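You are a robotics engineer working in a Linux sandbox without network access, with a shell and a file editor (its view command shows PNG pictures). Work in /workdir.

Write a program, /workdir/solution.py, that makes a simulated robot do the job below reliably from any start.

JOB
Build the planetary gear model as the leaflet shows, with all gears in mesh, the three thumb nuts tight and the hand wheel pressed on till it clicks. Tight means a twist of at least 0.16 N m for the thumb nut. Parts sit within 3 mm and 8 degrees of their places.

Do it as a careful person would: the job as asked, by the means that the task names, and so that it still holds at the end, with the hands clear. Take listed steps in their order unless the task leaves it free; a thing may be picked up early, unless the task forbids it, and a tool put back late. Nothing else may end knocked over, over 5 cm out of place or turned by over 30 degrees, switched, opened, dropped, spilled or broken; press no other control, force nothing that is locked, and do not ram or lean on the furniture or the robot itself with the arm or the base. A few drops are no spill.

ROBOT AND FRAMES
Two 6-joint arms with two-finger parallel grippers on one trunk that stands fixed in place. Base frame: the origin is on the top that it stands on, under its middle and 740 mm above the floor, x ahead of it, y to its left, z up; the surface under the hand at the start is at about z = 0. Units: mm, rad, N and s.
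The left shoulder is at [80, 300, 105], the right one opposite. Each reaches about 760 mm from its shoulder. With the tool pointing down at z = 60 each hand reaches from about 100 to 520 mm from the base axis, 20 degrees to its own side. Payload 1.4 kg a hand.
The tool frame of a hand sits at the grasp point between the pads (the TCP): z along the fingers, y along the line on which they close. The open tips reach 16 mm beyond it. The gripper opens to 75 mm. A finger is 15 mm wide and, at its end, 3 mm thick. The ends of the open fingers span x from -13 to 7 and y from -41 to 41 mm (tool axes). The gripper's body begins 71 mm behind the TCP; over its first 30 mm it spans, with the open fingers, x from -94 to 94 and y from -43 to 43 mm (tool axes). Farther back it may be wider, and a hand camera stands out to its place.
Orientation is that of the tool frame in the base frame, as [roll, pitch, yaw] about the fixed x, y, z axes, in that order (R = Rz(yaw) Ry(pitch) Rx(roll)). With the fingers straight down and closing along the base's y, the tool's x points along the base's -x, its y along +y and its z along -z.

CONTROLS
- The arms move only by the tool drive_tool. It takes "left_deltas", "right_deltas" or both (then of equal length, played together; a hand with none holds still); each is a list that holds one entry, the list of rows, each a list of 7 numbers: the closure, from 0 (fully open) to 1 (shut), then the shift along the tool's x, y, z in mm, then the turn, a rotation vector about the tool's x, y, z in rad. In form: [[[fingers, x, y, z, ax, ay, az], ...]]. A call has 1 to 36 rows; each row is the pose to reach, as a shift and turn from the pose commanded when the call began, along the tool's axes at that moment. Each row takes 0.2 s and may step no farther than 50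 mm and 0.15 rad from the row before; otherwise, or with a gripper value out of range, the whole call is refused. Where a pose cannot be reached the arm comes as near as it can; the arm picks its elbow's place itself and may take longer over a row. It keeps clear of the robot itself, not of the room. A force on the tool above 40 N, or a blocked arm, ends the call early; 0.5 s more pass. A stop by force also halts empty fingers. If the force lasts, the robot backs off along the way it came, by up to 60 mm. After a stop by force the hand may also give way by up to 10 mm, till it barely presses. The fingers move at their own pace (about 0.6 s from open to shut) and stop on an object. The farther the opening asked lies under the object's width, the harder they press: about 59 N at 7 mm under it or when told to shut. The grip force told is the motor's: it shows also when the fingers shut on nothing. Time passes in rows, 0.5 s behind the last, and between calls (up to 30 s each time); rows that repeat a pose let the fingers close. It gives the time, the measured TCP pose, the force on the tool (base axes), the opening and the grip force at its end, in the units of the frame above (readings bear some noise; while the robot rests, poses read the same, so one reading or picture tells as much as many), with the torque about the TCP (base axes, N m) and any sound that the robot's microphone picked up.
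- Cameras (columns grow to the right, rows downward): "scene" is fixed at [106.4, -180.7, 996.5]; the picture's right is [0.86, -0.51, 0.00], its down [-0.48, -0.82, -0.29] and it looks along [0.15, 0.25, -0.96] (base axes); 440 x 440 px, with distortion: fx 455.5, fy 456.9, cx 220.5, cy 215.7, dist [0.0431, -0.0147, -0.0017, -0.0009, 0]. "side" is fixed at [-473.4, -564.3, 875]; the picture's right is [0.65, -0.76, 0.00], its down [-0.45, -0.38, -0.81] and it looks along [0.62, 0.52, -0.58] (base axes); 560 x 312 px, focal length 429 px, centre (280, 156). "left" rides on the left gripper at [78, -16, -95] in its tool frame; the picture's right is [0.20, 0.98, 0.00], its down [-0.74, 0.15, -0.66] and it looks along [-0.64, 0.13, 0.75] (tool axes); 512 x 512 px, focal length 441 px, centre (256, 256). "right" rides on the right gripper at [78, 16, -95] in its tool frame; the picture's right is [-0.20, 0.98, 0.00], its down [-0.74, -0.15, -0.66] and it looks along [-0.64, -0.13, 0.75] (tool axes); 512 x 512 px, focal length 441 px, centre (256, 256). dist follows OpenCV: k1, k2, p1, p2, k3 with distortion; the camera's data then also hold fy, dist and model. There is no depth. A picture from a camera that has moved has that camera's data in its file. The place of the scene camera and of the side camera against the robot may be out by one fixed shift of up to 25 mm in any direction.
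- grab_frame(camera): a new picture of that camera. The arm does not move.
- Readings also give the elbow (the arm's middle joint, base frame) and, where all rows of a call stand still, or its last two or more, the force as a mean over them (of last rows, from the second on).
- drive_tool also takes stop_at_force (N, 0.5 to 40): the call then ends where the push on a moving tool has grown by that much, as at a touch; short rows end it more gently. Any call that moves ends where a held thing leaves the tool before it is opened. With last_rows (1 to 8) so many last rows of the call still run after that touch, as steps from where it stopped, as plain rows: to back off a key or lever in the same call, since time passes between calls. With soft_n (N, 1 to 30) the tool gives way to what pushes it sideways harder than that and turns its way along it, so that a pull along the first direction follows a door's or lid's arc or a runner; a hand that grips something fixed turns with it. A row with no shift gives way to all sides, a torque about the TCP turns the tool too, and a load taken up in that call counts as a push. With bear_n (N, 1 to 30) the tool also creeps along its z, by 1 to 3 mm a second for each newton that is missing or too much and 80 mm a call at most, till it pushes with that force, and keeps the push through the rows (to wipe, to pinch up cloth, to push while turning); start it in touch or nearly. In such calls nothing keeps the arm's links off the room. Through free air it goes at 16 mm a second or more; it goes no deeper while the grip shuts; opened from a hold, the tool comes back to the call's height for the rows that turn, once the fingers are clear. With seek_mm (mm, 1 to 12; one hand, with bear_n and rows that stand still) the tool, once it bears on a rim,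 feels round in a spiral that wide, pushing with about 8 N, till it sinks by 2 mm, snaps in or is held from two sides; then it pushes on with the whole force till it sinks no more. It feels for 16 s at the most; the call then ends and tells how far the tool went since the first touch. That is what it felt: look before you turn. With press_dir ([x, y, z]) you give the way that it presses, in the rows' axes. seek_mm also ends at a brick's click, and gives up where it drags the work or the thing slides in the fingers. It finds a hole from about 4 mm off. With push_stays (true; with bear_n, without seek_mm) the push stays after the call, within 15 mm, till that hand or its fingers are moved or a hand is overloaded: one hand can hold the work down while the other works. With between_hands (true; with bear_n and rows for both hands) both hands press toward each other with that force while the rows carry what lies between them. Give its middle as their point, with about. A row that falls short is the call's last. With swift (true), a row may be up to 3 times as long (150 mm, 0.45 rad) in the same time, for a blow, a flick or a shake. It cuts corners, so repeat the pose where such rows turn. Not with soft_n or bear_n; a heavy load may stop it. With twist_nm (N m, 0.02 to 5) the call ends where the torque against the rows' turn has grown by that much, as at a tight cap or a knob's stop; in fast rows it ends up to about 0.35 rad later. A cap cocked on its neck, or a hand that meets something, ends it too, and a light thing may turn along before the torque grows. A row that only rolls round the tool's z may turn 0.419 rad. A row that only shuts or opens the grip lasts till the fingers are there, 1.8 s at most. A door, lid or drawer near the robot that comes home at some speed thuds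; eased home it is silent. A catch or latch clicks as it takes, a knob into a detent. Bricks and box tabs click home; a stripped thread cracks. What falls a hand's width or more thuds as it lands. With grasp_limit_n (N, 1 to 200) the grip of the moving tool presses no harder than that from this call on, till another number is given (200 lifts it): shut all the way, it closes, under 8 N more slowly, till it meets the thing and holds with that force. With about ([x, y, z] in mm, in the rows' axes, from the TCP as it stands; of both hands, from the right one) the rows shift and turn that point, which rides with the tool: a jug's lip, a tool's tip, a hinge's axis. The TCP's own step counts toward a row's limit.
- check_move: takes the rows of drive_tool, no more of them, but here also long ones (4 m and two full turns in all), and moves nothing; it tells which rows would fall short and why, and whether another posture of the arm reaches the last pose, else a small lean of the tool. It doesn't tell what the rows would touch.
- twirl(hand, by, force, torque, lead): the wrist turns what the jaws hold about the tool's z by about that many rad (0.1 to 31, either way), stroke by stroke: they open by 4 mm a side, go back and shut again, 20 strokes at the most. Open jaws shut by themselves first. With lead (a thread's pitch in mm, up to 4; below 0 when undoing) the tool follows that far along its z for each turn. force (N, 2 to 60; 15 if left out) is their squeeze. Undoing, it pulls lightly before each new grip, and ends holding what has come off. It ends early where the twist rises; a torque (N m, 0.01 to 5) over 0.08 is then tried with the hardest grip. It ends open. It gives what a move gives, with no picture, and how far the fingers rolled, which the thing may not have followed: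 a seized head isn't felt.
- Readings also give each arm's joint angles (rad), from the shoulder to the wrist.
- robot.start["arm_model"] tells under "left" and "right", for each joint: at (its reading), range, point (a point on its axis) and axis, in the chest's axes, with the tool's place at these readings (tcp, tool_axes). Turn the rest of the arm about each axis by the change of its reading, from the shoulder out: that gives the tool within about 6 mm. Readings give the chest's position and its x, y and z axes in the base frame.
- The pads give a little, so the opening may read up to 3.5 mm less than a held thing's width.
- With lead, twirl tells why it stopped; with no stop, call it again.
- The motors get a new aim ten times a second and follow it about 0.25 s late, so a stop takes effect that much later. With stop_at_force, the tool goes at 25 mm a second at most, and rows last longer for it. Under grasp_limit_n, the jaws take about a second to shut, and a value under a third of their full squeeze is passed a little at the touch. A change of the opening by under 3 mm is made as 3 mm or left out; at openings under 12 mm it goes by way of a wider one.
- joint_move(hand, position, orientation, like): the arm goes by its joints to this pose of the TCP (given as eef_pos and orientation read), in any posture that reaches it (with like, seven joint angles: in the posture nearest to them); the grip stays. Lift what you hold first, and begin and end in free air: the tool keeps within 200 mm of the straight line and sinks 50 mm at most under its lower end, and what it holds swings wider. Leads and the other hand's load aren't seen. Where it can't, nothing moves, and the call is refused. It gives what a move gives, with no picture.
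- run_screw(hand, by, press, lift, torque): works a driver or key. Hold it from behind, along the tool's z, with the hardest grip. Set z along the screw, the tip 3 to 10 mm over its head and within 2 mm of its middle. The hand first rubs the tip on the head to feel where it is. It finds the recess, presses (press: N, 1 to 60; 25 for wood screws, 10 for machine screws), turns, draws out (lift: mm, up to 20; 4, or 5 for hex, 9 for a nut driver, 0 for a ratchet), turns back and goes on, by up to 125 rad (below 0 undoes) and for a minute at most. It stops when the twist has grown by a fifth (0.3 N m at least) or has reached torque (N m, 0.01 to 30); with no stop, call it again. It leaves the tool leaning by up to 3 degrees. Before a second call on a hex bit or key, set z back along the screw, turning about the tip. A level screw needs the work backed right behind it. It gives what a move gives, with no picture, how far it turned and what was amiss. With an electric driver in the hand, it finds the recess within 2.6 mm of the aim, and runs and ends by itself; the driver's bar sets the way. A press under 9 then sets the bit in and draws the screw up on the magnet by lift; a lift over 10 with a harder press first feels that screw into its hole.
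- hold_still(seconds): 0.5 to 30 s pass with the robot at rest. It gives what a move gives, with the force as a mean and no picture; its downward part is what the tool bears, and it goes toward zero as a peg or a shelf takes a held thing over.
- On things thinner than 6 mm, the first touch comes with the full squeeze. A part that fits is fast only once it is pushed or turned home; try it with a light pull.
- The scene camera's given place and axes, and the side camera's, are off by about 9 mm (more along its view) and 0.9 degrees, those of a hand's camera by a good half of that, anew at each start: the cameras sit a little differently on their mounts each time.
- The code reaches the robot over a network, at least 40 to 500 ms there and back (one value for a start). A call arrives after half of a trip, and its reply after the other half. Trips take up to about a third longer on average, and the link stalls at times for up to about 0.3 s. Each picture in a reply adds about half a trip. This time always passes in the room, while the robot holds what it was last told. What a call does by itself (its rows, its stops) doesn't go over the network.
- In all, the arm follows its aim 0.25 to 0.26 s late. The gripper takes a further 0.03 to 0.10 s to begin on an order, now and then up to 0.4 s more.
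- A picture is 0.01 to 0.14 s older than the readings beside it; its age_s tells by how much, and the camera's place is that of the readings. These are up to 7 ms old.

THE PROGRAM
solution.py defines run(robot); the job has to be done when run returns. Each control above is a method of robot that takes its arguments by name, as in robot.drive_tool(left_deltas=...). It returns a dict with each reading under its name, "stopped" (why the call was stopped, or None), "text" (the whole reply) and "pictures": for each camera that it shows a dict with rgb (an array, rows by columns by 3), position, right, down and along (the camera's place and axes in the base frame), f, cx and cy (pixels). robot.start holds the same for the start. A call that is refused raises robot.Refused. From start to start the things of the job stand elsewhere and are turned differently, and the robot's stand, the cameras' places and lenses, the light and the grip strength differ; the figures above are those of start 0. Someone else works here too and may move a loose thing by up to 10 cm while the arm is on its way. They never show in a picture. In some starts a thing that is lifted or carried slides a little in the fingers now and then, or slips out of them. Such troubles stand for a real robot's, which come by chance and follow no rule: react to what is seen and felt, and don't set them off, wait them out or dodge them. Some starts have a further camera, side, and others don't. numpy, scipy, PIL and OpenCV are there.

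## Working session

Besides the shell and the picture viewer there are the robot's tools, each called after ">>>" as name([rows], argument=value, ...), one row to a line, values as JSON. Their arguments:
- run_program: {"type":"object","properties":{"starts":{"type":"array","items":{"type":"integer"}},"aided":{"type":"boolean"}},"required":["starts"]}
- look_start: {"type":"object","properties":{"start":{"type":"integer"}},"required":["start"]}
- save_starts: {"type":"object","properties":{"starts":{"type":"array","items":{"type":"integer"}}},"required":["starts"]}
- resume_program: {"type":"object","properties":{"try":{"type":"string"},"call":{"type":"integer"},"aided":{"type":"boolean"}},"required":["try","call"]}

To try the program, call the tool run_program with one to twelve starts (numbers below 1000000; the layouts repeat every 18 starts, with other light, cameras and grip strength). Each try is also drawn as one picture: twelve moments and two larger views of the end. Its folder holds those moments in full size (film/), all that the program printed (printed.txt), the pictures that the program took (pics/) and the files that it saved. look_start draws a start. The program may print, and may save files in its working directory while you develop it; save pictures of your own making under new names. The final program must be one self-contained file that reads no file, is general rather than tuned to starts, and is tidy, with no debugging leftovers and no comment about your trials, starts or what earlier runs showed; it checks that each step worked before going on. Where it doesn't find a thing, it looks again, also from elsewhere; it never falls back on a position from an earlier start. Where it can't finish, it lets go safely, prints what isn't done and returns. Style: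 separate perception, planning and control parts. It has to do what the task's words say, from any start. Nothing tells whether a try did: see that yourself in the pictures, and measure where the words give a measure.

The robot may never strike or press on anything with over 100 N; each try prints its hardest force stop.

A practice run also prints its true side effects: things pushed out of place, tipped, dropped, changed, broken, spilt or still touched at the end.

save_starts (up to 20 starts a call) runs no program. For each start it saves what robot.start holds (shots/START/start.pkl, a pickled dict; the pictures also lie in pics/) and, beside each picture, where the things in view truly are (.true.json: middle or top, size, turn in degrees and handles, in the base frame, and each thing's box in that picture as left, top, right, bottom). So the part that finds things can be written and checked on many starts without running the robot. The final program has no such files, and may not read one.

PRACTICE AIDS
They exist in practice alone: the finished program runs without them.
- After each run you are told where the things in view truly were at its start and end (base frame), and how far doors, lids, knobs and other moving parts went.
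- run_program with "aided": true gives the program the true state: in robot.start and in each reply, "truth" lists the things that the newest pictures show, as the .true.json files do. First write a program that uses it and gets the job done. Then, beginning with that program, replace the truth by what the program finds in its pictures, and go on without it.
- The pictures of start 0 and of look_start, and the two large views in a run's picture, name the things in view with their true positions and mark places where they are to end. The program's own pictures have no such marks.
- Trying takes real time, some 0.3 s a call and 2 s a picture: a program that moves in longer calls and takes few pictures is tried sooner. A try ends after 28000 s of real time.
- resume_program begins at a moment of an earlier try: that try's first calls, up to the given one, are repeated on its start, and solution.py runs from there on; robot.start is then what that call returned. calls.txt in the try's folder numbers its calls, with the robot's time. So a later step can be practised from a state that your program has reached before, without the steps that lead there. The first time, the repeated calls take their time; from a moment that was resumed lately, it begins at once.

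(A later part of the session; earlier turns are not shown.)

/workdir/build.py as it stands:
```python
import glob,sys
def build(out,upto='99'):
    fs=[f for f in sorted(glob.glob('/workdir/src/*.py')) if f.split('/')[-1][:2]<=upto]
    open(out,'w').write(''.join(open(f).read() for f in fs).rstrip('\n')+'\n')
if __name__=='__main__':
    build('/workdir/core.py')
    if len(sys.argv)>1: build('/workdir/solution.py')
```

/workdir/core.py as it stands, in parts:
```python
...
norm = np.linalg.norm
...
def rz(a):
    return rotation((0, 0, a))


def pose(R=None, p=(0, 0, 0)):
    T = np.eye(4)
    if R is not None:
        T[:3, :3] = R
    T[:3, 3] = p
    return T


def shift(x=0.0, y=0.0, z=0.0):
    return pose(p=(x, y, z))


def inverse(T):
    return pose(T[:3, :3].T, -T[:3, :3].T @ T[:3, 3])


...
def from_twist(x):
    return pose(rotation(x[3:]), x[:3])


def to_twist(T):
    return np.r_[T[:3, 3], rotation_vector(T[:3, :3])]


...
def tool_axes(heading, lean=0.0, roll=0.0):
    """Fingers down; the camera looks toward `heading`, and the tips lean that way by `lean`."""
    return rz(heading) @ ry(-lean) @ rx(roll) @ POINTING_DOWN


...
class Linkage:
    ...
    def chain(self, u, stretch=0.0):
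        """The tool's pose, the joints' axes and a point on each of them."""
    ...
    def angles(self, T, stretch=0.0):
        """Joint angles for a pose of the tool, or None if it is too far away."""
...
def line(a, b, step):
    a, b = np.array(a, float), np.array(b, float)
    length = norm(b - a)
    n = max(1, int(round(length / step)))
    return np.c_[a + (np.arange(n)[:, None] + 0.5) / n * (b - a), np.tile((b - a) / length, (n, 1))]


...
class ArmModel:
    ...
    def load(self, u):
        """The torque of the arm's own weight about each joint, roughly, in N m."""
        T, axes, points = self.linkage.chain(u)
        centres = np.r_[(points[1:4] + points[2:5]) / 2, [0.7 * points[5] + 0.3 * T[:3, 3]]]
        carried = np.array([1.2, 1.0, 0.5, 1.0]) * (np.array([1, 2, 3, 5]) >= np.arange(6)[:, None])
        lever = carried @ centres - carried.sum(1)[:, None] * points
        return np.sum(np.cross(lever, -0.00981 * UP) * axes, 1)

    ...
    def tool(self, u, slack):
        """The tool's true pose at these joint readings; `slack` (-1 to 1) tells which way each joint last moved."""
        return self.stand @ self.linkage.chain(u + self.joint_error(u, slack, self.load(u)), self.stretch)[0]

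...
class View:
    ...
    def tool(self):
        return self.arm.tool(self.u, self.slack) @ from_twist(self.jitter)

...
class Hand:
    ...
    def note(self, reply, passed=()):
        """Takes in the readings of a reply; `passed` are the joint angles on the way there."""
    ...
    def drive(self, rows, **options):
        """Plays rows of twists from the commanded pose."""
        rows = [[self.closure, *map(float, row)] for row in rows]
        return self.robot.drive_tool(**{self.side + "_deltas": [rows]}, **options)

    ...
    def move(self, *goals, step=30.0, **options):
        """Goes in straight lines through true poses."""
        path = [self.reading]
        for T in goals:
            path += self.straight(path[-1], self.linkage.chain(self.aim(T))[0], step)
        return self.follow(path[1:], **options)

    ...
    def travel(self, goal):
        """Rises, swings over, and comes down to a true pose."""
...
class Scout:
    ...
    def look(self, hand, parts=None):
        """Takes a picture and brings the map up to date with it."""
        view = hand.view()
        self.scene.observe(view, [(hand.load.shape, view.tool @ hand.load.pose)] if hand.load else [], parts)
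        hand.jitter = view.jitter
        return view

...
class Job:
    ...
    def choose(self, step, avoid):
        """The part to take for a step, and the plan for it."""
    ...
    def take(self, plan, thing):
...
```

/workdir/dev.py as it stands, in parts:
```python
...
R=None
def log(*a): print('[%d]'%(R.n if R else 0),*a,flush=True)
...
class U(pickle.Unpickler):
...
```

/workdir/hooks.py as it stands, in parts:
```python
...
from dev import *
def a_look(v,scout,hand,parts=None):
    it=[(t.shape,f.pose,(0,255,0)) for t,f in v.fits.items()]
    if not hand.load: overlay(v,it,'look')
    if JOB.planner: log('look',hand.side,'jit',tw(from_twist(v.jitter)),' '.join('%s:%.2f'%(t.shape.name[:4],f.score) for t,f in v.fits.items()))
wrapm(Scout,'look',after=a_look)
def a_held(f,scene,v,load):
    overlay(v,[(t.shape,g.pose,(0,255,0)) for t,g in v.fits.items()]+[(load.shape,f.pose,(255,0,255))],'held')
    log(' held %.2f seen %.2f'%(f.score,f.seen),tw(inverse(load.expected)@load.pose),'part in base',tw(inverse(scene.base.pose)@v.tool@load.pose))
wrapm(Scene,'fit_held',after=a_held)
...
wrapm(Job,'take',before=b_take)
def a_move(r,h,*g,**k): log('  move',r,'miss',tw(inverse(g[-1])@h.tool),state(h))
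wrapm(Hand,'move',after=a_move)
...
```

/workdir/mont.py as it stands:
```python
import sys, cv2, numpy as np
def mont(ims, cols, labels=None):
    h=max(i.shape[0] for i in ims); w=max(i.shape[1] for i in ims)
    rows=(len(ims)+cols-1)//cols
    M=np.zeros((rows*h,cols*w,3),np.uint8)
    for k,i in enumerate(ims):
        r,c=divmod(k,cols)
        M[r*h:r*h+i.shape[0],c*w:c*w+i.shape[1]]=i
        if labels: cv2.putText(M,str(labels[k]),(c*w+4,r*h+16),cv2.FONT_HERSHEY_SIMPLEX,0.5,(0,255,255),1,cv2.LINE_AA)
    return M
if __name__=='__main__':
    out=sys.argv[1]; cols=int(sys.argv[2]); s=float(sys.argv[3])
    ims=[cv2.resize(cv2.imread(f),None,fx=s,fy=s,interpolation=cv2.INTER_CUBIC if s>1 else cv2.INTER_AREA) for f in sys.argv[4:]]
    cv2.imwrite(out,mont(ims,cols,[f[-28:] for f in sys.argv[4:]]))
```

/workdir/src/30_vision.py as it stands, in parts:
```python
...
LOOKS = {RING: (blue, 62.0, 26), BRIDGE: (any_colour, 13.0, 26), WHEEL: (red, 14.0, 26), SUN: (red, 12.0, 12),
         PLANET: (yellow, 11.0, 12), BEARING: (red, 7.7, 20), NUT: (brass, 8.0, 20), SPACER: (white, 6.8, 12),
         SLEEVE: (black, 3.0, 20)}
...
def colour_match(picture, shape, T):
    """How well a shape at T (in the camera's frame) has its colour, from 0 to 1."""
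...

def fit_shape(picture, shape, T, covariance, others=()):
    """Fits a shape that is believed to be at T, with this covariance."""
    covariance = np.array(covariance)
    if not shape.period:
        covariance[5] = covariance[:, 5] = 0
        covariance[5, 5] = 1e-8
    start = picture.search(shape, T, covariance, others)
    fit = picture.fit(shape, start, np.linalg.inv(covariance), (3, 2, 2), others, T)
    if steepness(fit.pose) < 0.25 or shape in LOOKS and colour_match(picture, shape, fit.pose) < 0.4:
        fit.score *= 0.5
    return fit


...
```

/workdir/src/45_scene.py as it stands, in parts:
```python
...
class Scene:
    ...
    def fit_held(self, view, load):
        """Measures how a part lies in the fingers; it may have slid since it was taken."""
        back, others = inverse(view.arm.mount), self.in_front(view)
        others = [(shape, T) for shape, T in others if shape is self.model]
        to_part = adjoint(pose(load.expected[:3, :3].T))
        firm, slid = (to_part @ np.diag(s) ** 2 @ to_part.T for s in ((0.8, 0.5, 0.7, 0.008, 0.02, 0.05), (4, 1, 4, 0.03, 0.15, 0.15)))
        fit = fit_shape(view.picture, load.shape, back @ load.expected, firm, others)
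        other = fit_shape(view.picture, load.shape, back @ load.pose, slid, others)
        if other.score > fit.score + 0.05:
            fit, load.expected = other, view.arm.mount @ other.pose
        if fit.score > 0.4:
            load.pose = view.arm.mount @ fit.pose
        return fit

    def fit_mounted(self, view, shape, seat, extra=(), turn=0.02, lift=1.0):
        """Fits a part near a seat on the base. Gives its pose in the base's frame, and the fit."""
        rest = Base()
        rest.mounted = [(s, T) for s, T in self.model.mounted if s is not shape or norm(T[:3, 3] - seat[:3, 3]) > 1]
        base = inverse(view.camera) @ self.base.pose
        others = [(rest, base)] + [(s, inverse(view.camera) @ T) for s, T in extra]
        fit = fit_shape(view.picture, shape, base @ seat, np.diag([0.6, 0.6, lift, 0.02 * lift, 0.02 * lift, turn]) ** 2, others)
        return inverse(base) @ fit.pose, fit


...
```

```bash
cd /workdir; cat > m1.py <<'E'
from dev import *
L,K=pickle.load(open('mot.pkl','rb'))
T0=L[0][2]; C=T0.copy()
for k,(tag,x,T,q,t,F) in enumerate(L):
    C=C@from_twist(x)
    if k<4 or 4<=k<28 or 52<=k<112: print(k,tag,'%.1f'%t,'cmd',(inverse(T0)@C)[:3,3],'err',to_twist(inverse(C)@T)[:3],'joint err mrad',np.round(1000*(K.angles(T)-K.angles(C)),1))
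E
python3 m1.py
```

```text
0 still 103.3 cmd [0. 0. 0.] err [0. 0. 0.] joint err mrad [0. 0. 0. 0. 0. 0.]
1 still 104.1 cmd [0. 0. 0.] err [-0.06 -0.08  0.01] joint err mrad [-0.2  0.3 -0.4  0.1  0.   0.2]
2 still 104.9 cmd [0. 0. 0.] err [-0.06 -0.08  0.01] joint err mrad [-0.2  0.3 -0.4  0.1  0.   0.2]
3 still 105.8 cmd [0. 0. 0.] err [-0.06 -0.08  0.01] joint err mrad [-0.2  0.3 -0.4  0.1  0.   0.2]
4 ax0 106.6 cmd [0.4 0.  0. ] err [-0.46 -0.08  0.01] joint err mrad [-0.3  2.1 -3.4  1.3  0.   0.2]
5 ax0 107.4 cmd [0.8 0.  0. ] err [-0.59 -0.19 -0.14] joint err mrad [-0.6  4.9 -8.2  5.3  0.1 -0.4]
6 ax0 108.3 cmd [1.2 0.  0. ] err [-0.99 -0.33 -0.24] joint err mrad [ -1.    6.7 -11.5   6.8   0.1   0. ]
7 ax0 109.1 cmd [1.6 0.  0. ] err [-1.39 -0.33 -0.24] joint err mrad [ -1.1   8.5 -14.5   8.    0.1   0.1]
8 ax0 109.9 cmd [ 2.  0. -0.] err [-0.77 -0.46  0.22] joint err mrad [ -1.3  11.3 -16.4  12.1   0.7   2.2]
9 ax0 110.7 cmd [ 2.4  0.  -0. ] err [-1.26 -0.39  0.13] joint err mrad [ -1.2  11.3 -17.1  10.8   0.6   2.1]
10 ax0 111.5 cmd [ 2.8  0.  -0. ] err [ 0.39 -0.18 -0.38] joint err mrad [ -0.6   8.1 -13.1  14.    0.6   0.5]
11 ax0 112.4 cmd [ 3.2  0.  -0. ] err [-0.01 -0.18 -0.38] joint err mrad [ -0.7   9.9 -16.   15.1   0.6   0.6]
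12 ax0 113.2 cmd [ 2.8  0.  -0. ] err [ 0.39 -0.18 -0.38] joint err mrad [ -0.6   8.1 -13.1  14.    0.6   0.5]
13 ax0 114.0 cmd [ 2.4  0.  -0. ] err [ 0.81 -0.18 -0.28] joint err mrad [-0.5  6.2 -9.6 12.4  0.6  0.5]
14 ax0 114.9 cmd [ 2.  0. -0.] err [-0.36 -0.43 -2.27] joint err mrad [ -1.2   4.6 -15.9  14.4   0.2   0.2]
15 ax0 115.7 cmd [1.6 0.  0. ] err [-0.34 -0.39 -2.42] joint err mrad [ -1.1   4.5 -16.4  14.9   0.2   0.1]
16 ax0 116.5 cmd [1.2 0.  0. ] err [ 0.07 -0.33 -1.81] joint err mrad [ -0.9   2.7 -11.   11.3   0.2  -0.1]
17 ax0 117.4 cmd [0.8 0.  0. ] err [-0.74  0.62 -2.03] joint err mrad [  1.4   6.7 -18.4  14.8  -0.   -1.4]
18 ax0 118.2 cmd [0.4 0.  0. ] err [-0.43  0.69 -2.11] joint err mrad [  1.6   4.1 -14.8  12.7  -0.1  -1.6]
19 ax0 119.0 cmd [0. 0. 0.] err [-0.14  0.03 -1.9 ] joint err mrad [ -0.1   4.9 -14.9  14.    0.1  -0.9]
20 ax0 119.8 cmd [-0.4  0.   0. ] err [-0.51  0.1  -2.19] joint err mrad [  0.1   4.4 -15.6  13.1  -0.1  -1.1]
21 ax0 120.6 cmd [-0.8 -0.   0. ] err [-0.72  0.25 -1.79] joint err mrad [  0.4   5.5 -15.7  12.3  -0.1  -1.4]
22 ax0 121.5 cmd [-1.2 -0.   0. ] err [-0.51  0.24 -2.17] joint err mrad [  0.4   4.5 -15.6  13.1  -0.1  -1.4]
23 ax0 122.3 cmd [-1.6 -0.   0. ] err [-0.74  0.17 -1.57] joint err mrad [  0.2   5.6 -15.1  11.5  -0.1  -1.2]
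24 ax0 123.1 cmd [-1.2 -0.   0. ] err [-1.21  0.23 -1.56] joint err mrad [  0.3   7.9 -18.7  12.9  -0.1  -1.3]
25 ax0 123.9 cmd [-0.8 -0.   0. ] err [-0.29 -0.15 -1.15] joint err mrad [ -0.6   6.8 -14.9  13.1   0.2  -0.5]
26 ax0 124.7 cmd [-0.4  0.   0. ] err [-0.66 -0.15 -0.95] joint err mrad [ -0.6   8.6 -17.   13.4   0.2  -0.4]
27 ax0 125.7 cmd [0. 0. 0.] err [ 1.29  0.23 -1.31] joint err mrad [  1.8   4.2 -10.4  15.4  -2.6  -0.8]
52 ax2 146.2 cmd [-0.   0.   0.4] err [ 1.53  0.87 -1.13] joint err mrad [ 3.8  1.1 -5.  11.1 -4.3 -4.8]
53 ax2 147.1 cmd [0.  0.  0.8] err [ 1.44  0.94 -1.62] joint err mrad [ 3.9  1.4 -7.5 13.3 -4.3 -4.9]
54 ax2 147.9 cmd [ 0.  -0.   1.2] err [ 0.44  0.92 -2.47] joint err mrad [  3.4   1.4 -11.6  13.3  -3.6  -5.3]
55 ax2 148.7 cmd [-0.  -0.   1.6] err [ 0.42  0.7  -2.67] joint err mrad [  2.8   1.4 -12.3  14.1  -3.5  -4.8]
56 ax2 149.5 cmd [-0. -0.  2.] err [ 0.4   0.82 -2.15] joint err mrad [  3.1   1.5 -10.6  12.2  -3.6  -5.1]
57 ax2 150.3 cmd [-0.  -0.   2.4] err [ 0.49  0.76 -2.47] joint err mrad [  3.    1.  -11.   13.1  -3.6  -4.9]
58 ax2 151.2 cmd [-0.  -0.   2.8] err [ 0.49  0.76 -2.87] joint err mrad [  3.    1.  -12.4  14.6  -3.6  -4.9]
59 ax2 152.0 cmd [-0.  -0.   3.2] err [ 0.54  0.73 -1.96] joint err mrad [  2.9   3.1 -11.9  14.   -3.4  -4.9]
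60 ax2 152.8 cmd [-0.  -0.   2.8] err [ 0.53  0.74 -1.66] joint err mrad [  2.9   3.2 -10.9  12.9  -3.4  -4.9]
61 ax2 153.6 cmd [-0.  -0.   2.4] err [ 0.39  0.72 -1.24] joint err mrad [ 2.9  1.7 -7.1  8.6 -3.5 -4.8]
62 ax2 154.4 cmd [-0. -0.  2.] err [-0.63  0.37 -2.1 ] joint err mrad [  1.5   2.8 -12.9  10.2  -2.7  -4.4]
63 ax2 155.2 cmd [-0.  -0.   1.6] err [-0.63  0.51 -1.6 ] joint err mrad [  1.8   2.9 -11.1   8.3  -2.7  -4.8]
64 ax2 156.1 cmd [ 0.  -0.   1.2] err [-0.63  0.51 -1.2 ] joint err mrad [ 1.8  2.9 -9.6  6.8 -2.7 -4.8]
65 ax2 156.9 cmd [0.  0.  0.8] err [-0.63  0.51 -0.8 ] joint err mrad [ 1.8  3.  -8.1  5.2 -2.7 -4.8]
66 ax2 157.7 cmd [-0.   0.   0.4] err [-0.22  0.71 -1.37] joint err mrad [ 2.1  1.  -7.2  6.2 -1.5 -3. ]
67 ax2 158.5 cmd [0. 0. 0.] err [-0.07  0.45 -1.1 ] joint err mrad [ 2.1  1.6 -6.7  6.3 -3.7 -5.1]
68 ax2 159.3 cmd [ 0.   0.  -0.4] err [-0.07  0.45 -0.7 ] joint err mrad [ 2.1  1.6 -5.2  4.8 -3.7 -5.1]
69 ax2 160.2 cmd [ 0.   0.  -0.8] err [-0.24  0.29 -0.58] joint err mrad [ 1.7  2.4 -6.   4.8 -3.6 -4.7]
70 ax2 161.0 cmd [ 0.   0.  -1.2] err [-0.12  1.09 -0.29] joint err mrad [ 4.2  3.3 -6.2  5.1 -4.6 -5.1]
71 ax2 161.8 cmd [ 0.   0.  -1.6] err [-0.3   0.94 -0.27] joint err mrad [ 3.8  1.9 -4.1  2.5 -4.7 -4.8]
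72 ax2 162.6 cmd [ 0.   0.  -1.2] err [-0.38  1.   -0.66] joint err mrad [ 4.   2.2 -6.2  4.2 -4.7 -4.9]
73 ax2 163.5 cmd [ 0.   0.  -0.8] err [-0.39  1.   -1.15] joint err mrad [ 4.   2.2 -8.2  6.2 -4.7 -4.9]
74 ax2 164.3 cmd [ 0.   0.  -0.4] err [-0.39  1.   -1.55] joint err mrad [ 4.   2.2 -9.7  7.8 -4.7 -4.9]
75 ax2 165.1 cmd [0. 0. 0.] err [-0.39  1.   -1.95] joint err mrad [  4.    2.1 -11.2   9.3  -4.7  -4.9]
76 jump 165.9 cmd [ 0.13 -0.13  0.64] err [-0.12  0.88 -2.05] joint err mrad [  3.7   3.  -12.7  11.9  -4.6  -4.6]
77 still 166.7 cmd [ 0.13 -0.13  0.64] err [-0.05  0.81 -2.06] joint err mrad [  3.5   2.6 -12.1  11.7  -4.6  -4.5]
78 long 168.3 cmd [ 0.13 -0.13  0.64] err [-0.03  0.81 -1.96] joint err mrad [  3.5   2.6 -11.6  11.3  -4.6  -4.5]
79 jump 169.2 cmd [ 0.31 -1.61  1.08] err [ 0.56  0.71 -1.63] joint err mrad [  2.6   5.3 -13.9  15.8  -3.7  -7.6]
80 still 170.0 cmd [ 0.31 -1.61  1.08] err [ 0.56  0.71 -1.63] joint err mrad [  2.6   5.3 -13.9  15.8  -3.7  -7.6]
81 jump 170.8 cmd [10.43  7.58 -5.63] err [ 0.93  0.56 -0.87] joint err mrad [  2.7   5.9 -11.3  14.6  -2.1   1.1]
82 still 171.6 cmd [10.43  7.58 -5.63] err [ 1.19  0.73 -0.91] joint err mrad [  3.2   7.  -12.8  17.   -2.1   0.7]
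83 jump 172.5 cmd [-1.27 -0.62  0.04] err [ 0.    0.65 -3.19] joint err mrad [ 2.6 -2.3 -9.2  9.7 -4.3 -7.5]
84 still 173.3 cmd [-1.27 -0.62  0.04] err [-0.12  0.63 -3.07] joint err mrad [ 2.6 -1.7 -9.7  9.6 -4.2 -7.5]
85 jump 174.1 cmd [-6.98 -0.66 -3.74] err [-0.12  1.04 -2.57] joint err mrad [ 3.5 -1.2 -8.5  7.9 -4.4 -8.4]
86 still 174.9 cmd [-6.98 -0.66 -3.74] err [-0.2   1.11 -2.56] joint err mrad [ 3.7 -0.8 -9.1  8.1 -4.4 -8.5]
87 long 176.5 cmd [-6.98 -0.66 -3.74] err [-0.26  1.03 -2.55] joint err mrad [ 3.9 -1.7 -7.9  6.8 -5.5 -8.8]
88 jump 177.3 cmd [-5.86 -4.35 -2.53] err [ 0.4   0.8  -1.73] joint err mrad [  3.6   4.3 -13.1  14.1  -6.   -8.6]
89 still 178.2 cmd [-5.86 -4.35 -2.53] err [ 0.48  0.74 -1.74] joint err mrad [  3.5   3.9 -12.5  13.9  -6.   -8.4]
90 jump 179.0 cmd [ 0.41  1.04 -0.13] err [ 0.91 -0.82 -0.98] joint err mrad [  0.    5.9 -11.9  15.3  -4.2   1.9]
91 still 179.8 cmd [ 0.41  1.04 -0.13] err [ 0.97 -0.74 -0.99] joint err mrad [  0.2   6.7 -13.1  16.7  -4.2   1.7]
92 jump 180.6 cmd [ 4.1  -2.    1.05] err [ 1.41 -0.17 -1.2 ] joint err mrad [ 1.6  2.4 -7.2 13.  -5.  -2.6]
93 still 181.5 cmd [ 4.1  -2.    1.05] err [ 1.6  -0.16 -0.92] joint err mrad [ 1.5  2.7 -6.4 13.  -5.2 -4.5]
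94 jump 182.3 cmd [ 7.23  0.75 -5.95] err [ 0.08 -0.7   0.6 ] joint err mrad [ 0.3  5.3 -5.3  5.3 -4.5  1.6]
95 still 183.1 cmd [ 7.23  0.75 -5.95] err [ 0.13 -0.88 -0.63] joint err mrad [-0.1  1.6 -4.7  5.4 -4.6  2. ]
96 long 184.7 cmd [ 7.23  0.75 -5.95] err [ 0.21 -0.95 -0.64] joint err mrad [-0.3  3.4 -7.4  8.2 -4.4  2.2]
97 jump 185.6 cmd [-0.92 -0.46  0.22] err [ 0.36 -0.53 -2.67] joint err mrad [ 0.8 -4.1 -4.2  6.6 -5.4 -1.7]
98 still 186.4 cmd [-0.92 -0.46  0.22] err [ 0.15 -0.62 -2.74] joint err mrad [ 0.5 -3.1 -6.1  7.5 -5.3 -1.5]
99 jump 187.2 cmd [-3.03 -0.63 -0.48] err [-0.23 -0.54 -2.38] joint err mrad [ 0.7 -1.2 -7.7  7.2 -5.3 -1.6]
100 still 188.0 cmd [-3.03 -0.63 -0.48] err [-0.17 -0.47 -2.39] joint err mrad [ 0.9 -1.5 -7.3  7.1 -5.4 -1.8]
101 jump 188.9 cmd [4.33 1.72 2.84] err [ 1.37 -0.91 -1.67] joint err mrad [ -0.1   3.4 -10.5  16.4  -4.2   2. ]
102 still 189.8 cmd [4.33 1.72 2.84] err [ 1.63 -0.82 -1.31] joint err mrad [ 0.1  3.4 -8.9 15.8 -4.1  1.8]
103 jump 190.6 cmd [-0.65 -0.13  0.78] err [-0.05  0.16 -2.09] joint err mrad [ 2.5 -2.  -5.4  5.7 -5.3 -1.5]
104 still 191.4 cmd [-0.65 -0.13  0.78] err [-0.22  0.15 -2.27] joint err mrad [ 1.6 -1.3 -7.2  6.7 -3.2 -0.6]
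105 long 193.2 cmd [-0.65 -0.13  0.78] err [-0.29  0.21 -2.26] joint err mrad [ 1.8 -0.9 -7.8  6.9 -3.2 -0.8]
106 jump 194.0 cmd [ 4.48 -3.78  4.54] err [ 1.5   0.38 -1.93] joint err mrad [  2.7   2.9 -10.8  17.1  -5.7  -7.7]
107 still 194.9 cmd [ 4.48 -3.78  4.54] err [ 1.57  0.32 -1.95] joint err mrad [  2.6   2.5 -10.2  16.9  -5.7  -7.6]
108 jump 195.8 cmd [10.77  6.25  2.12] err [ 2.03 -0.63 -1.17] joint err mrad [-0.1 -0.7 -2.1 11.  -2.1  2. ]
109 still 196.6 cmd [10.77  6.25  2.12] err [ 2.1  -0.56 -1.18] joint err mrad [ 0.1  1.2 -4.8 13.8 -1.7  3.7]
110 jump 197.4 cmd [-0.31  1.46  1.96] err [-0.28  0.61 -1.65] joint err mrad [ 2.5 -0.9 -5.4  4.5 -4.2 -7.4]
111 still 198.2 cmd [-0.31  1.46  1.96] err [-0.36  0.53 -1.74] joint err mrad [ 2.3 -0.6 -6.3  5.1 -4.2 -7.2]
```

```bash
cd /workdir; cat > m2.py <<'E'
from dev import *
L,K=pickle.load(open('mot.pkl','rb'))
T0=L[0][2]; C=T0.copy(); J=[0,1,3,4,5,6]
Q=np.array([np.array(l[3])[J] for l in L]); U=np.array([K.angles(l[2]) for l in L])
sg=np.sign([np.corrcoef(Q[:,j],U[:,j])[0,1] for j in range(6)]); print(sg,'rms diff mrad',1000*(Q*sg-U).std(0))
Qs=Q*sg-(Q*sg-U).mean(0)
CU=[]
for l in L: C=C@from_twist(l[1]); CU.append(K.angles(C))
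CU=np.array(CU)
import PIL.Image
W=1200;H=200; im=np.full((6*H,W,3),255,np.uint8)
for j in range(6):
    e=1000*(Qs[:,j]-CU[:,j]); dc=np.r_[0,np.diff(CU[:,j])]*1000; dq=np.r_[0,np.diff(Qs[:,j])]*1000
    for k in range(len(L)):
        y=int(j*H+H/2-(e[k]-e.mean())*8)
        cv2.circle(im,(int(k*4.5+10),y),2,(0,0,255) if dq[k]>1.5 else (255,0,0) if dq[k]<-1.5 else (120,120,120),-1)
        if L[k][0]=='jump': cv2.circle(im,(int(960+np.clip(dc[k],-55,55)*4),y),3,(0,0,255) if dq[k]>1.5 else (255,0,0) if dq[k]<-1.5 else (120,120,120),-1)
    for v in(-10,-5,0,5,10): cv2.line(im,(0,int(j*H+H/2-v*8)),(W,int(j*H+H/2-v*8)),(220,220,220),1)
    cv2.line(im,(0,j*H),(W,j*H),(0,0,0),1); cv2.line(im,(960,0),(960,6*H),(200,200,200),1)
cv2.imwrite('view/a.png',im)
E
python3 m2.py
```

```text
[ 1.  1.  1.  1. -1. -1.] rms diff mrad [0.78 0.97 1.43 1.29 1.04 0.82]
```

View /workdir/view/a.png

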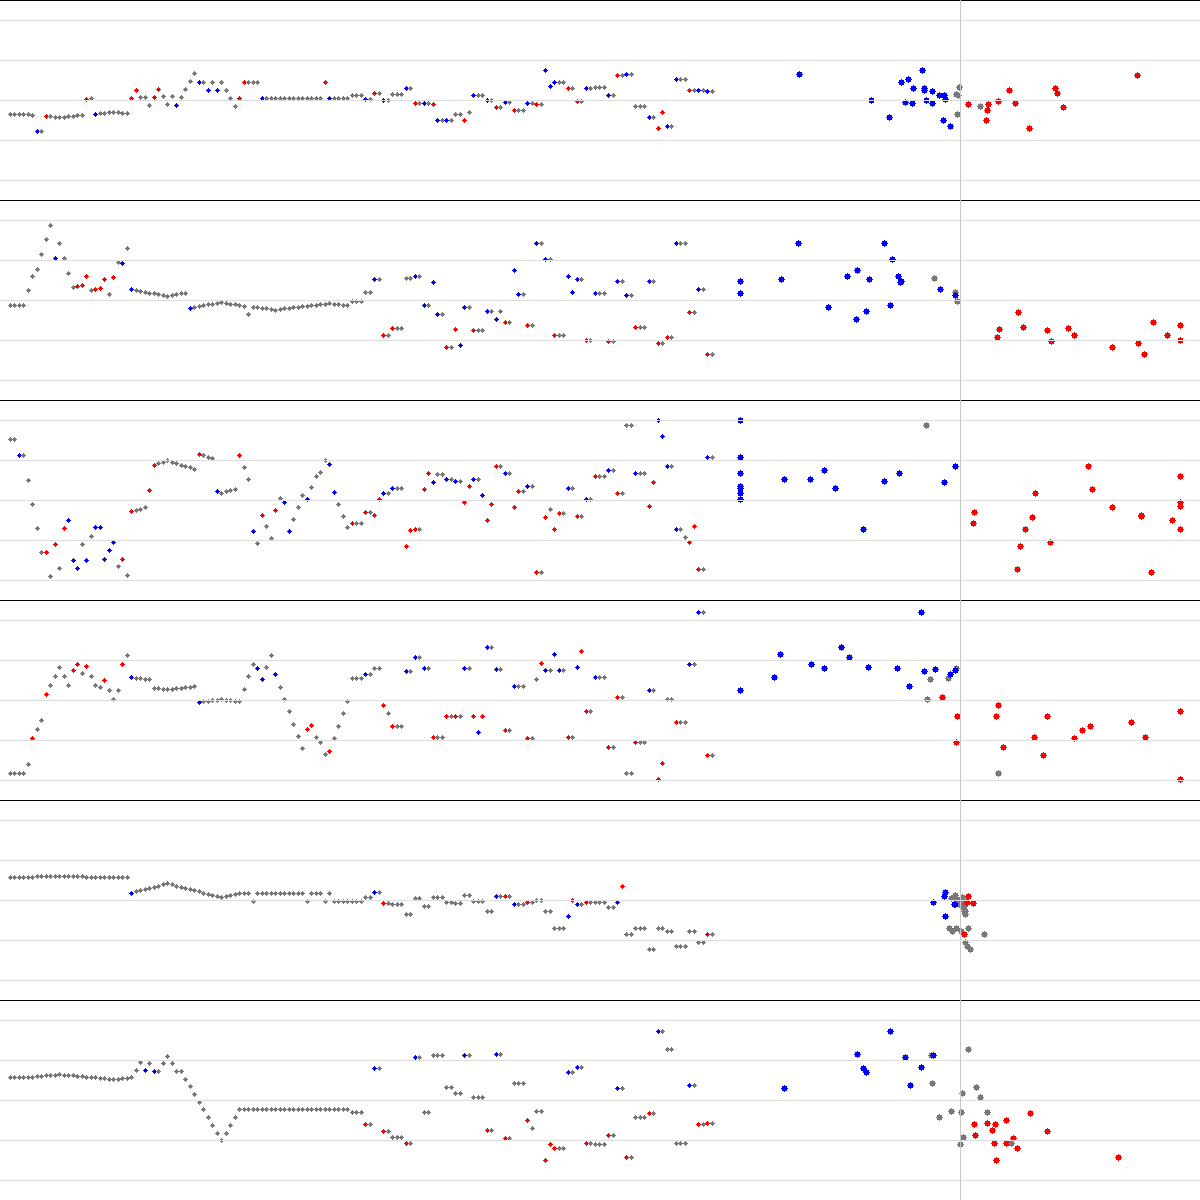

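```bash
cd /workdir; cat > exp.py <<'E'
from dev import *
import dev
def run(job):
    h=job.hands[1]; K=h.linkage
    h.travel(pose(tool_axes(0.9,0.1),(300,0,120)))
    rng=np.random.default_rng(0)
    T0=h.reading.copy(); C=[T0.copy()]
    def go(path):
        h.note(h.drive([to_twist(inverse(C[0])@T) for T in path])); C[0]=path[-1]
        return (h.reading[:3,3]-C[0][:3,3])@rz(0.9)
    def dith(T,amps,pat):
        u=K.angles(T); return [K.chain(u+a*1e-3*np.array(pat))[0] for a in amps]
    M={'A':lambda T:[shift(z=z)@T for z in(8,8,4,0)],
       'B':lambda T:[shift(z=z)@T for z in(8,8,7,6,5,4,3,2,1,0)],
       'C':lambda T:dith(T,[10,-9,8,-7,6,-5,4,-3,2,0],[.6,1,-1.3,1,1,1]),
       'E':lambda T:dith(T,[8,8,-6,-6,4.5,4.5,-3,-3,1.5,1.5,0],[.6,1,-1.3,1,1,1]),
       'F':lambda T:dith(T,[15,15,12,9,6,3,0],[.6,-1,1.3,1,1,1])}
    for name,f in M.items():
        E=[]
        for k in range(14):
            T=shift(*rng.normal(size=2)*1.5)@T0
            a=go(f(T)); b=go([shift(z=-z)@T for z in(2,4)]); E.append(np.r_[a,b])
        E=np.array(E); print(name,'mean',E.mean(0),'sd',E.std(0),'sd of change',(E[:,3:]-E[:,:3]).std(0))
E
```

```text
(no output)
```

>>> resume_program(try="008_start5", call=96)

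```text
start 5: the program ran to its end; ended at 336 s after 142 calls; force stops 0; side effects: none; picture: runs/010_start5/film.png
truly, at the start (base frame, mm): slate gear base middle [324.0, 37.0, 38.0], turned -90.0 degrees; gear spacer middle [280.0, -105.0, 10.0], turned -90.0 degrees; gear spacer middle [280.0, -165.0, 10.0], turned -90.0 degrees; gear spacer middle [280.0, -225.0, 10.0], turned -90.0 degrees; gear spacer middle [280.0, -285.0, 10.0], turned -90.0 degrees; planet bearing middle [338.0, -105.0, 18.0], turned -90.0 degrees; planet gear middle [292.0, 393.0, 12.0], turned -90.0 degrees; pillar sleeve middle [396.0, -105.0, 15.0], turned -90.0 degrees; planet bearing middle [338.0, -165.0, 18.0], turned -90.0 degrees; planet gear middle [292.0, 321.0, 12.0], turned -90.0 degrees; pillar sleeve middle [396.0, -165.0, 15.0], turned -90.0 degrees; planet bearing middle [338.0, -225.0, 18.0], turned -90.0 degrees; planet gear middle [292.0, 249.0, 12.0], turned -90.0 degrees; pillar sleeve middle [396.0, -225.0, 15.0], turned -90.0 degrees; sun gear middle [151.0, 302.0, 23.0], turned 6.0 degrees; ring gear middle [420.0, 343.0, 16.0], turned -90.0 degrees
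truly, at the end (base frame, mm): slate gear base middle [324.0, 37.0, 38.0], turned -90.0 degrees; gear spacer middle [280.0, -105.0, 10.0], turned -90.0 degrees; gear spacer middle [280.0, -165.0, 10.0], turned -90.0 degrees; gear spacer middle [280.0, -225.0, 10.0], turned -90.0 degrees; gear spacer middle [280.0, -285.0, 10.0], turned -90.0 degrees; planet bearing middle [338.0, -105.0, 18.0], turned -90.0 degrees; planet gear middle [292.0, 393.0, 12.0], turned -90.0 degrees; pillar sleeve middle [396.0, -105.0, 15.0], turned -90.0 degrees; planet bearing middle [338.0, -165.0, 18.0], turned -90.0 degrees; planet gear middle [292.0, 321.0, 12.0], turned -90.0 degrees; pillar sleeve middle [396.0, -165.0, 15.0], turned -90.0 degrees; planet bearing middle [338.0, -225.0, 18.0], turned -90.0 degrees; planet gear middle [292.0, 249.0, 12.0], turned -90.0 degrees; pillar sleeve middle [396.0, -225.0, 15.0], turned -90.0 degrees; sun gear middle [151.0, 302.0, 23.0], turned 6.0 degrees; ring gear middle [420.0, 343.0, 16.0], turned -90.0 degrees
[96] resumed /workdir/runs/008_start5/state_96.gz
A mean [-0.99  0.8   1.3  -1.08  0.79  0.9 ] sd [0.41 0.29 0.7  0.45 0.36 0.7 ] sd of change [0.55 0.31 0.53]
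B mean [-1.03  1.43  0.27 -0.89  1.43  0.26] sd [0.36 0.38 0.81 0.33 0.49 0.58] sd of change [0.42 0.46 0.77]
C mean [-0.16  1.94  0.06 -1.09  1.75 -0.16] sd [0.46 0.25 0.48 0.4  0.41 0.54] sd of change [0.32 0.33 0.72]
E mean [ 0.01  2.   -0.49 -0.96  1.85 -0.26] sd [0.44 0.29 0.39 0.5  0.29 0.84] sd of change [0.51 0.3  0.79]
F mean [-0.83  3.17 -0.22 -0.88  2.91 -0.31] sd [0.67 0.36 0.52 0.47 0.3  0.9 ] sd of change [0.81 0.28 0.88]
```

```bash
cd /workdir; python3 - <<'E'
s=open('src/30_vision.py').read()
s=s.replace('''def fit_shape(picture, shape, T, covariance, others=()):
    """Fits a shape that is believed to be at T, with this covariance."""''','''def fit_shape(picture, shape, T, covariance, others=(), shaded=False):
    """Fits a shape that is believed to be at T, with this covariance. Colours count unless it is in the hand's shade."""''')
s=s.replace("or shape in LOOKS and colour_match(","or shape in LOOKS and not shaded and colour_match(")
open('src/30_vision.py','w').write(s)
s=open('src/45_scene.py').read()
s=s.replace("firm, others)","firm, others, shaded=True)").replace("slid, others)","slid, others, shaded=True)").replace("turn]) ** 2, others)","turn]) ** 2, others, shaded=True)")
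open('src/45_scene.py','w').write(s)
E
python3 build.py; echo /workdir/runs/008_start5/state_120.gz > resume.txt; cat > exp.py <<'E'
from dev import *
import dev,hooks
def run(job):
    step=job.steps[0]; S=job.scene
    plan,thing=job.choose(step,[]); job.take(plan,thing); h=plan.hand
    seat=inverse(S.base.pose)@plan.goal; hover=shift(z=55)@seat
    W=lambda g:S.base.pose@g@inverse(h.load.pose)
    h.travel(W(shift(z=6)@hover))
    def see():
        v=job.scout.look(h,[]); S.fit_held(v,h.load)
    see(); h.move(W(hover)); see()
    hooks.QUIET=True
    at=lambda:(inverse(hover)@inverse(S.base.pose)@h.tool@h.load.pose)[:3,3]
    for off in [(1,0),(1.6,0),(2.2,0),(3,0),(-1,0),(-1.6,0),(-2.2,0),(0,1),(0,1.6),(0,2.2),(0,-1.6),(0,-2.2)]:
        g=hover@shift(*off)
        for k in range(3):
            h.move(W(shift(z=7)@g),W(g))
            if norm(at()[:2]-off)<.4: break
        see(); a=at()
        h.move(W(shift(z=-12)@g),step=3); b=at(); F=h.force
        log(off,'at',a,'->',b,'F',F)
        if b[2]>-8:
            t=dev.R.t
            r=h.note(h.drive([np.zeros(6)]*2,bear_n=8,seek_mm=4)); log('   seek',at(),h.force,'%.1fs'%(dev.R.t-t),[k+str(r[k]) for k in r if k not in job.hands[0].reply and k not in('text',)][:3]); print(r['text'][-400:] if off[0]==3 else '')
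        h.move(W(shift(z=-10)@hover)); h.move(W(shift(z=3)@hover))
E
python3 - <<'E'
s=open('/workdir/hooks.py').read()
s=s.replace("def a_look(","QUIET=False\ndef vlog(*a):\n    if not QUIET: log(*a)\ndef a_look(").replace("if JOB.planner: log(","if JOB.planner: vlog(").replace("    log(' held","    vlog(' held").replace("**k): log('  move'","**k): vlog('  move'")
open('/workdir/hooks.py','w').write(s)
E
```

```text
(no output)
```

>>> resume_program(try="008_start5", call=120)

```text
start 5: the program ran to its end; ended at 339 s after 98 calls; force stops 0; side effects: gear spacer2 is still touched; picture: runs/011_start5/film.png
truly, at the start (base frame, mm): slate gear base middle [324.0, 37.0, 38.0], turned -90.0 degrees; gear spacer middle [280.0, -105.0, 10.0], turned -90.0 degrees; gear spacer middle [280.0, -165.0, 10.0], turned -90.0 degrees; gear spacer middle [280.0, -225.0, 10.0], turned -90.0 degrees; gear spacer middle [280.0, -285.0, 10.0], turned -90.0 degrees; planet bearing middle [338.0, -105.0, 18.0], turned -90.0 degrees; planet gear middle [292.0, 393.0, 12.0], turned -90.0 degrees; pillar sleeve middle [396.0, -105.0, 15.0], turned -90.0 degrees; planet bearing middle [338.0, -165.0, 18.0], turned -90.0 degrees; planet gear middle [292.0, 321.0, 12.0], turned -90.0 degrees; pillar sleeve middle [396.0, -165.0, 15.0], turned -90.0 degrees; planet bearing middle [338.0, -225.0, 18.0], turned -90.0 degrees; planet gear middle [292.0, 249.0, 12.0], turned -90.0 degrees; pillar sleeve middle [396.0, -225.0, 15.0], turned -90.0 degrees; sun gear middle [151.0, 302.0, 23.0], turned 6.0 degrees; ring gear middle [420.0, 343.0, 16.0], turned -90.0 degrees
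truly, at the end (base frame, mm): slate gear base middle [324.0, 37.0, 38.0], turned -90.0 degrees; gear spacer middle [280.0, -105.0, 10.0], turned -90.0 degrees; gear spacer middle [280.0, -165.0, 10.0], turned -90.0 degrees; gear spacer middle [362.0, 36.0, 80.0], turned -63.0 degrees; gear spacer middle [323.0, 37.0, 29.0], turned -32.0 degrees; planet bearing middle [338.0, -105.0, 18.0], turned -90.0 degrees; planet gear middle [292.0, 393.0, 12.0], turned -90.0 degrees; pillar sleeve middle [396.0, -105.0, 15.0], turned -90.0 degrees; planet bearing middle [338.0, -165.0, 18.0], turned -90.0 degrees; planet gear middle [292.0, 321.0, 12.0], turned -90.0 degrees; pillar sleeve middle [396.0, -165.0, 15.0], turned -90.0 degrees; planet bearing middle [338.0, -225.0, 18.0], turned -90.0 degrees; planet gear middle [292.0, 249.0, 12.0], turned -90.0 degrees; pillar sleeve middle [396.0, -225.0, 15.0], turned -90.0 degrees; sun gear middle [151.0, 302.0, 23.0], turned 6.0 degrees; ring gear middle [420.0, 343.0, 16.0], turned -90.0 degrees
16.8s ['left_mean force[-0.01, 0.07, -0.06]', 'right_mean force[-0.53, -0.48, 9.28]', "right joints allow a turn about the tool's z of[1.745, -2.443]"]
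.06, 0.0, 0.01]
right_grip_width: 16.5
right_gripper_force: 56.1
right_joint angles: [0.866, 0.559, 0.0, 1.204, 1.042, 1.665, 0.367]
right_elbow: [164.0, -178.1, 328.8]
right joints allow a turn about the tool's z of: [1.745, -2.443]
the right tool went since the first touch: [0.1, -0.2, -0.2]
chest position: [0.1, -0.1, 105.1]
chest axes: [[1.0, 0.0, 0.0001], [0.0, 1.0, 0.0], [-0.0001, 0.0, 1.0]]
[164] (-1, 0) at [-0.72 -0.34  2.06] -> [ -0.18   0.22 -13.48] F [1.  2.1 0.6]
[171] (-1.6, 0) at [-1.38  0.19  2.61] -> [-1.76 -0.49 -6.17] F [-1.4 -1.  13.8]
[172] !! drive_tool stopped in row 2 (right hand): it sank and bears again, or is held from two sides; the commanded pose is now the measured one []
[172]    seek [  0.97  -0.9  -55.14] [0.3 1.7 3.9] 6.8s ['left_mean force[0.03, 0.1, 0.0]', 'right_mean force[-1.31, -1.53, 4.96]', "right joints allow a turn about the tool's z of[1.745, -2.443]"]

[178] (-2.2, 0) at [-3.06 -0.41  1.25] -> [-1.61 -0.82 -6.58] F [-2.2 -1.4 11.4]
[179] !! drive_tool stopped in row 2 (right hand): it sank and bears again, or is held from two sides; the commanded pose is now the measured one []
[179]    seek [  0.41  -0.72 -55.29] [0.7 1.4 3.3] 4.7s ['left_mean force[0.21, -0.13, 0.0]', 'right_mean force[-1.92, -1.4, 2.34]', "right joints allow a turn about the tool's z of[1.745, -2.443]"]

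[186] (0, 1) at [-0.82  1.07  0.38] -> [  0.28   0.21 -11.96] F [0.5 0.1 0. ]
[193] (0, 1.6) at [0.59 1.03 0.04] -> [ -0.21   1.28 -11.02] F [ 0.1 -0.2  0. ]
[200] (0, 2.2) at [-1.27  2.07 -2.46] -> [-1.04  2.91 -5.87] F [-0.8 -0.9 10.8]
[201]    seek [-0.82  2.87 -6.21] [-1.  -2.   8.1] 16.8s ['left_mean force[0.09, -0.03, 0.0]', 'right_mean force[-0.91, -0.66, 9.09]', "right joints allow a turn about the tool's z of[1.745, -2.443]"]

[207] (0, -1.6) at [-0.05 -3.5   0.38] -> [-0.53 -2.87 -5.94] F [ 0.1  0.5 10.5]
[208]    seek [-0.22 -3.96 -6.24] [-1.1 -0.9  8.8] 16.8s ['left_mean force[-0.01, -0.05, -0.02]', 'right_mean force[-0.55, -0.9, 9.15]', "right joints allow a turn about the tool's z of[1.745, -2.443]"]

[215] (0, -2.2) at [ 0.69 -1.78  3.46] -> [ 0.1  -0.67 -5.74] F [ 0.2 -0.8 12.8]
[216]    seek [ 0.79 -2.27 -5.71] [-0.8 -1.4  6.7] 16.9s ['left_mean force[0.04, -0.02, 0.01]', 'right_mean force[-0.77, -0.67, 9.18]', "right joints allow a turn about the tool's z of[1.745, -2.443]"]
```

```bash
cd /workdir/runs/011_start5; grep '^\[' printed.txt | head -34 | cut -c1-170; ls ov | tr '\n' ' '; python3 - <<'E'
import cv2,glob,sys
sys.path.insert(0,'/workdir')
from mont import mont
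fs=sorted(glob.glob('ov/*held*'))
cv2.imwrite('/workdir/view/a.png',mont([cv2.resize(cv2.imread(f)[540:800,400:660],None,fx=1.2,fy=1.2,interpolation=cv2.INTER_CUBIC) for f in fs[2:]],4,fs[2:]))
E
```

```text
[120] resumed /workdir/runs/008_start5/state_120.gz
[120] take right spacer(284,-233,6.1 t0|1.81/7) cost 1.9  tilt 0.20
[122] look right jit (-0.00 0.06 -0.00 | -0.0 -0.0 0.0) spac:0.77 slee:0.69 bear:0.60 thum:0.63 hand:0.69 spac:0.78
[123]   move True miss (-0.16 -0.90 0.91 | -0.0 -0.0 0.3) F[ 0.8 -0.6  0.5] T[0.   0.01 0.04] w75.0
[124] look right jit (-0.07 -0.21 0.08 | -0.1 0.1 -0.0) spac:0.78 slee:0.68 bear:0.61 thum:0.69 hand:0.69 spac:0.82
[125]   move True miss (-0.87 0.68 0.47 | -0.1 -0.1 -0.0) F[-0.5 -0.8  0.8] T[-0.04  0.01  0.05] w75.0
[126]   grip 28.0 F[0.  0.4 0. ] T[0.   0.02 0.  ] w28.7 0.0
[127]   move True miss (-0.20 0.34 -1.74 | 0.1 -0.0 -0.0) F[-0.3 -0.1 -0.2] T[-0.02  0.03  0.  ] w28.7
[128]   grip 8.0 F[-0.5 -0.1 -0.4] T[0.02 0.   0.02] w16.5 56.8
[129]   move True miss (0.22 0.03 2.26 | 0.0 0.0 0.0) F[ 0.7  0.9 -0.3] T[-0.01 -0.03  0.02] w16.5
[131] look right jit (0.12 -0.16 -0.12 | -0.1 -0.0 -0.0) base:0.67
[131]  held 0.65 seen 0.63 (0.74 0.05 0.16 | -0.1 0.8 0.0) part in base (37.29 1.01 66.27 | -0.0 0.3 30.1)
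[132]   move True miss (1.52 -0.26 2.59 | 0.2 1.1 -0.2) F[1.7 1.7 0. ] T[0.01 0.01 0.  ] w16.5
[133] look right jit (0.29 0.10 0.23 | -0.0 0.0 -0.0) base:0.64
[133]  held 0.60 seen 0.63 (0.71 0.01 0.17 | -0.0 0.9 -0.0) part in base (34.97 -1.47 51.63 | -0.4 1.1 30.1)
[136] (1, 0) at [ 0.72 -0.8   0.09] -> [  0.46  -0.18 -12.4 ] F [0.3 0.  0.4]
[143] (1.6, 0) at [ 2.   -1.45 -0.78] -> [ 2.38 -0.22 -5.95] F [1.2 0.9 9.7]
[144]    seek [ 3.33 -2.21 -6.65] [-1.7 -2.1  6.1] 16.8s ['left_mean force[0.07, 0.03, -0.01]', 'right_mean force[-0.35, -0.47, 8.95]', "right joints allow a turn about t
[151] (2.2, 0) at [ 2.26  0.12 -0.01] -> [  0.62   0.22 -12.34] F [1.7 2.1 0.9]
[156] (3, 0) at [ 3.15 -0.15  4.51] -> [ 2.84 -0.89 -6.18] F [-2.4 -1.5 11.9]
[157]    seek [ 2.37  0.38 -5.78] [-0.2 -0.7  8.2] 16.8s ['left_mean force[-0.01, 0.07, -0.06]', 'right_mean force[-0.53, -0.48, 9.28]', "right joints allow a turn about 
[164] (-1, 0) at [-0.72 -0.34  2.06] -> [ -0.18   0.22 -13.48] F [1.  2.1 0.6]
[171] (-1.6, 0) at [-1.38  0.19  2.61] -> [-1.76 -0.49 -6.17] F [-1.4 -1.  13.8]
[172] !! drive_tool stopped in row 2 (right hand): it sank and bears again, or is held from two sides; the commanded pose is now the measured one []
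[172]    seek [  0.97  -0.9  -55.14] [0.3 1.7 3.9] 6.8s ['left_mean force[0.03, 0.1, 0.0]', 'right_mean force[-1.31, -1.53, 4.96]', "right joints allow a turn about the t
[178] (-2.2, 0) at [-3.06 -0.41  1.25] -> [-1.61 -0.82 -6.58] F [-2.2 -1.4 11.4]
[179] !! drive_tool stopped in row 2 (right hand): it sank and bears again, or is held from two sides; the commanded pose is now the measured one []
[179]    seek [  0.41  -0.72 -55.29] [0.7 1.4 3.3] 4.7s ['left_mean force[0.21, -0.13, 0.0]', 'right_mean force[-1.92, -1.4, 2.34]', "right joints allow a turn about the 
[186] (0, 1) at [-0.82  1.07  0.38] -> [  0.28   0.21 -11.96] F [0.5 0.1 0. ]
[193] (0, 1.6) at [0.59 1.03 0.04] -> [ -0.21   1.28 -11.02] F [ 0.1 -0.2  0. ]
[200] (0, 2.2) at [-1.27  2.07 -2.46] -> [-1.04  2.91 -5.87] F [-0.8 -0.9 10.8]
[201]    seek [-0.82  2.87 -6.21] [-1.  -2.   8.1] 16.8s ['left_mean force[0.09, -0.03, 0.0]', 'right_mean force[-0.91, -0.66, 9.09]', "right joints allow a turn about th
[207] (0, -1.6) at [-0.05 -3.5   0.38] -> [-0.53 -2.87 -5.94] F [ 0.1  0.5 10.5]
[208]    seek [-0.22 -3.96 -6.24] [-1.1 -0.9  8.8] 16.8s ['left_mean force[-0.01, -0.05, -0.02]', 'right_mean force[-0.55, -0.9, 9.15]', "right joints allow a turn about 
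0122_look.jpg 0124_look.jpg 0131_held.jpg 0133_held.jpg 0135_held.jpg 0142_held.jpg 0150_held.jpg 0155_held.jpg 0163_held.jpg 0170_held.jpg 0177_held.jpg 0185_held.jpg 0192_held.jpg 0199_held.jpg 0206_held.jpg 0214_held.jpg 
```

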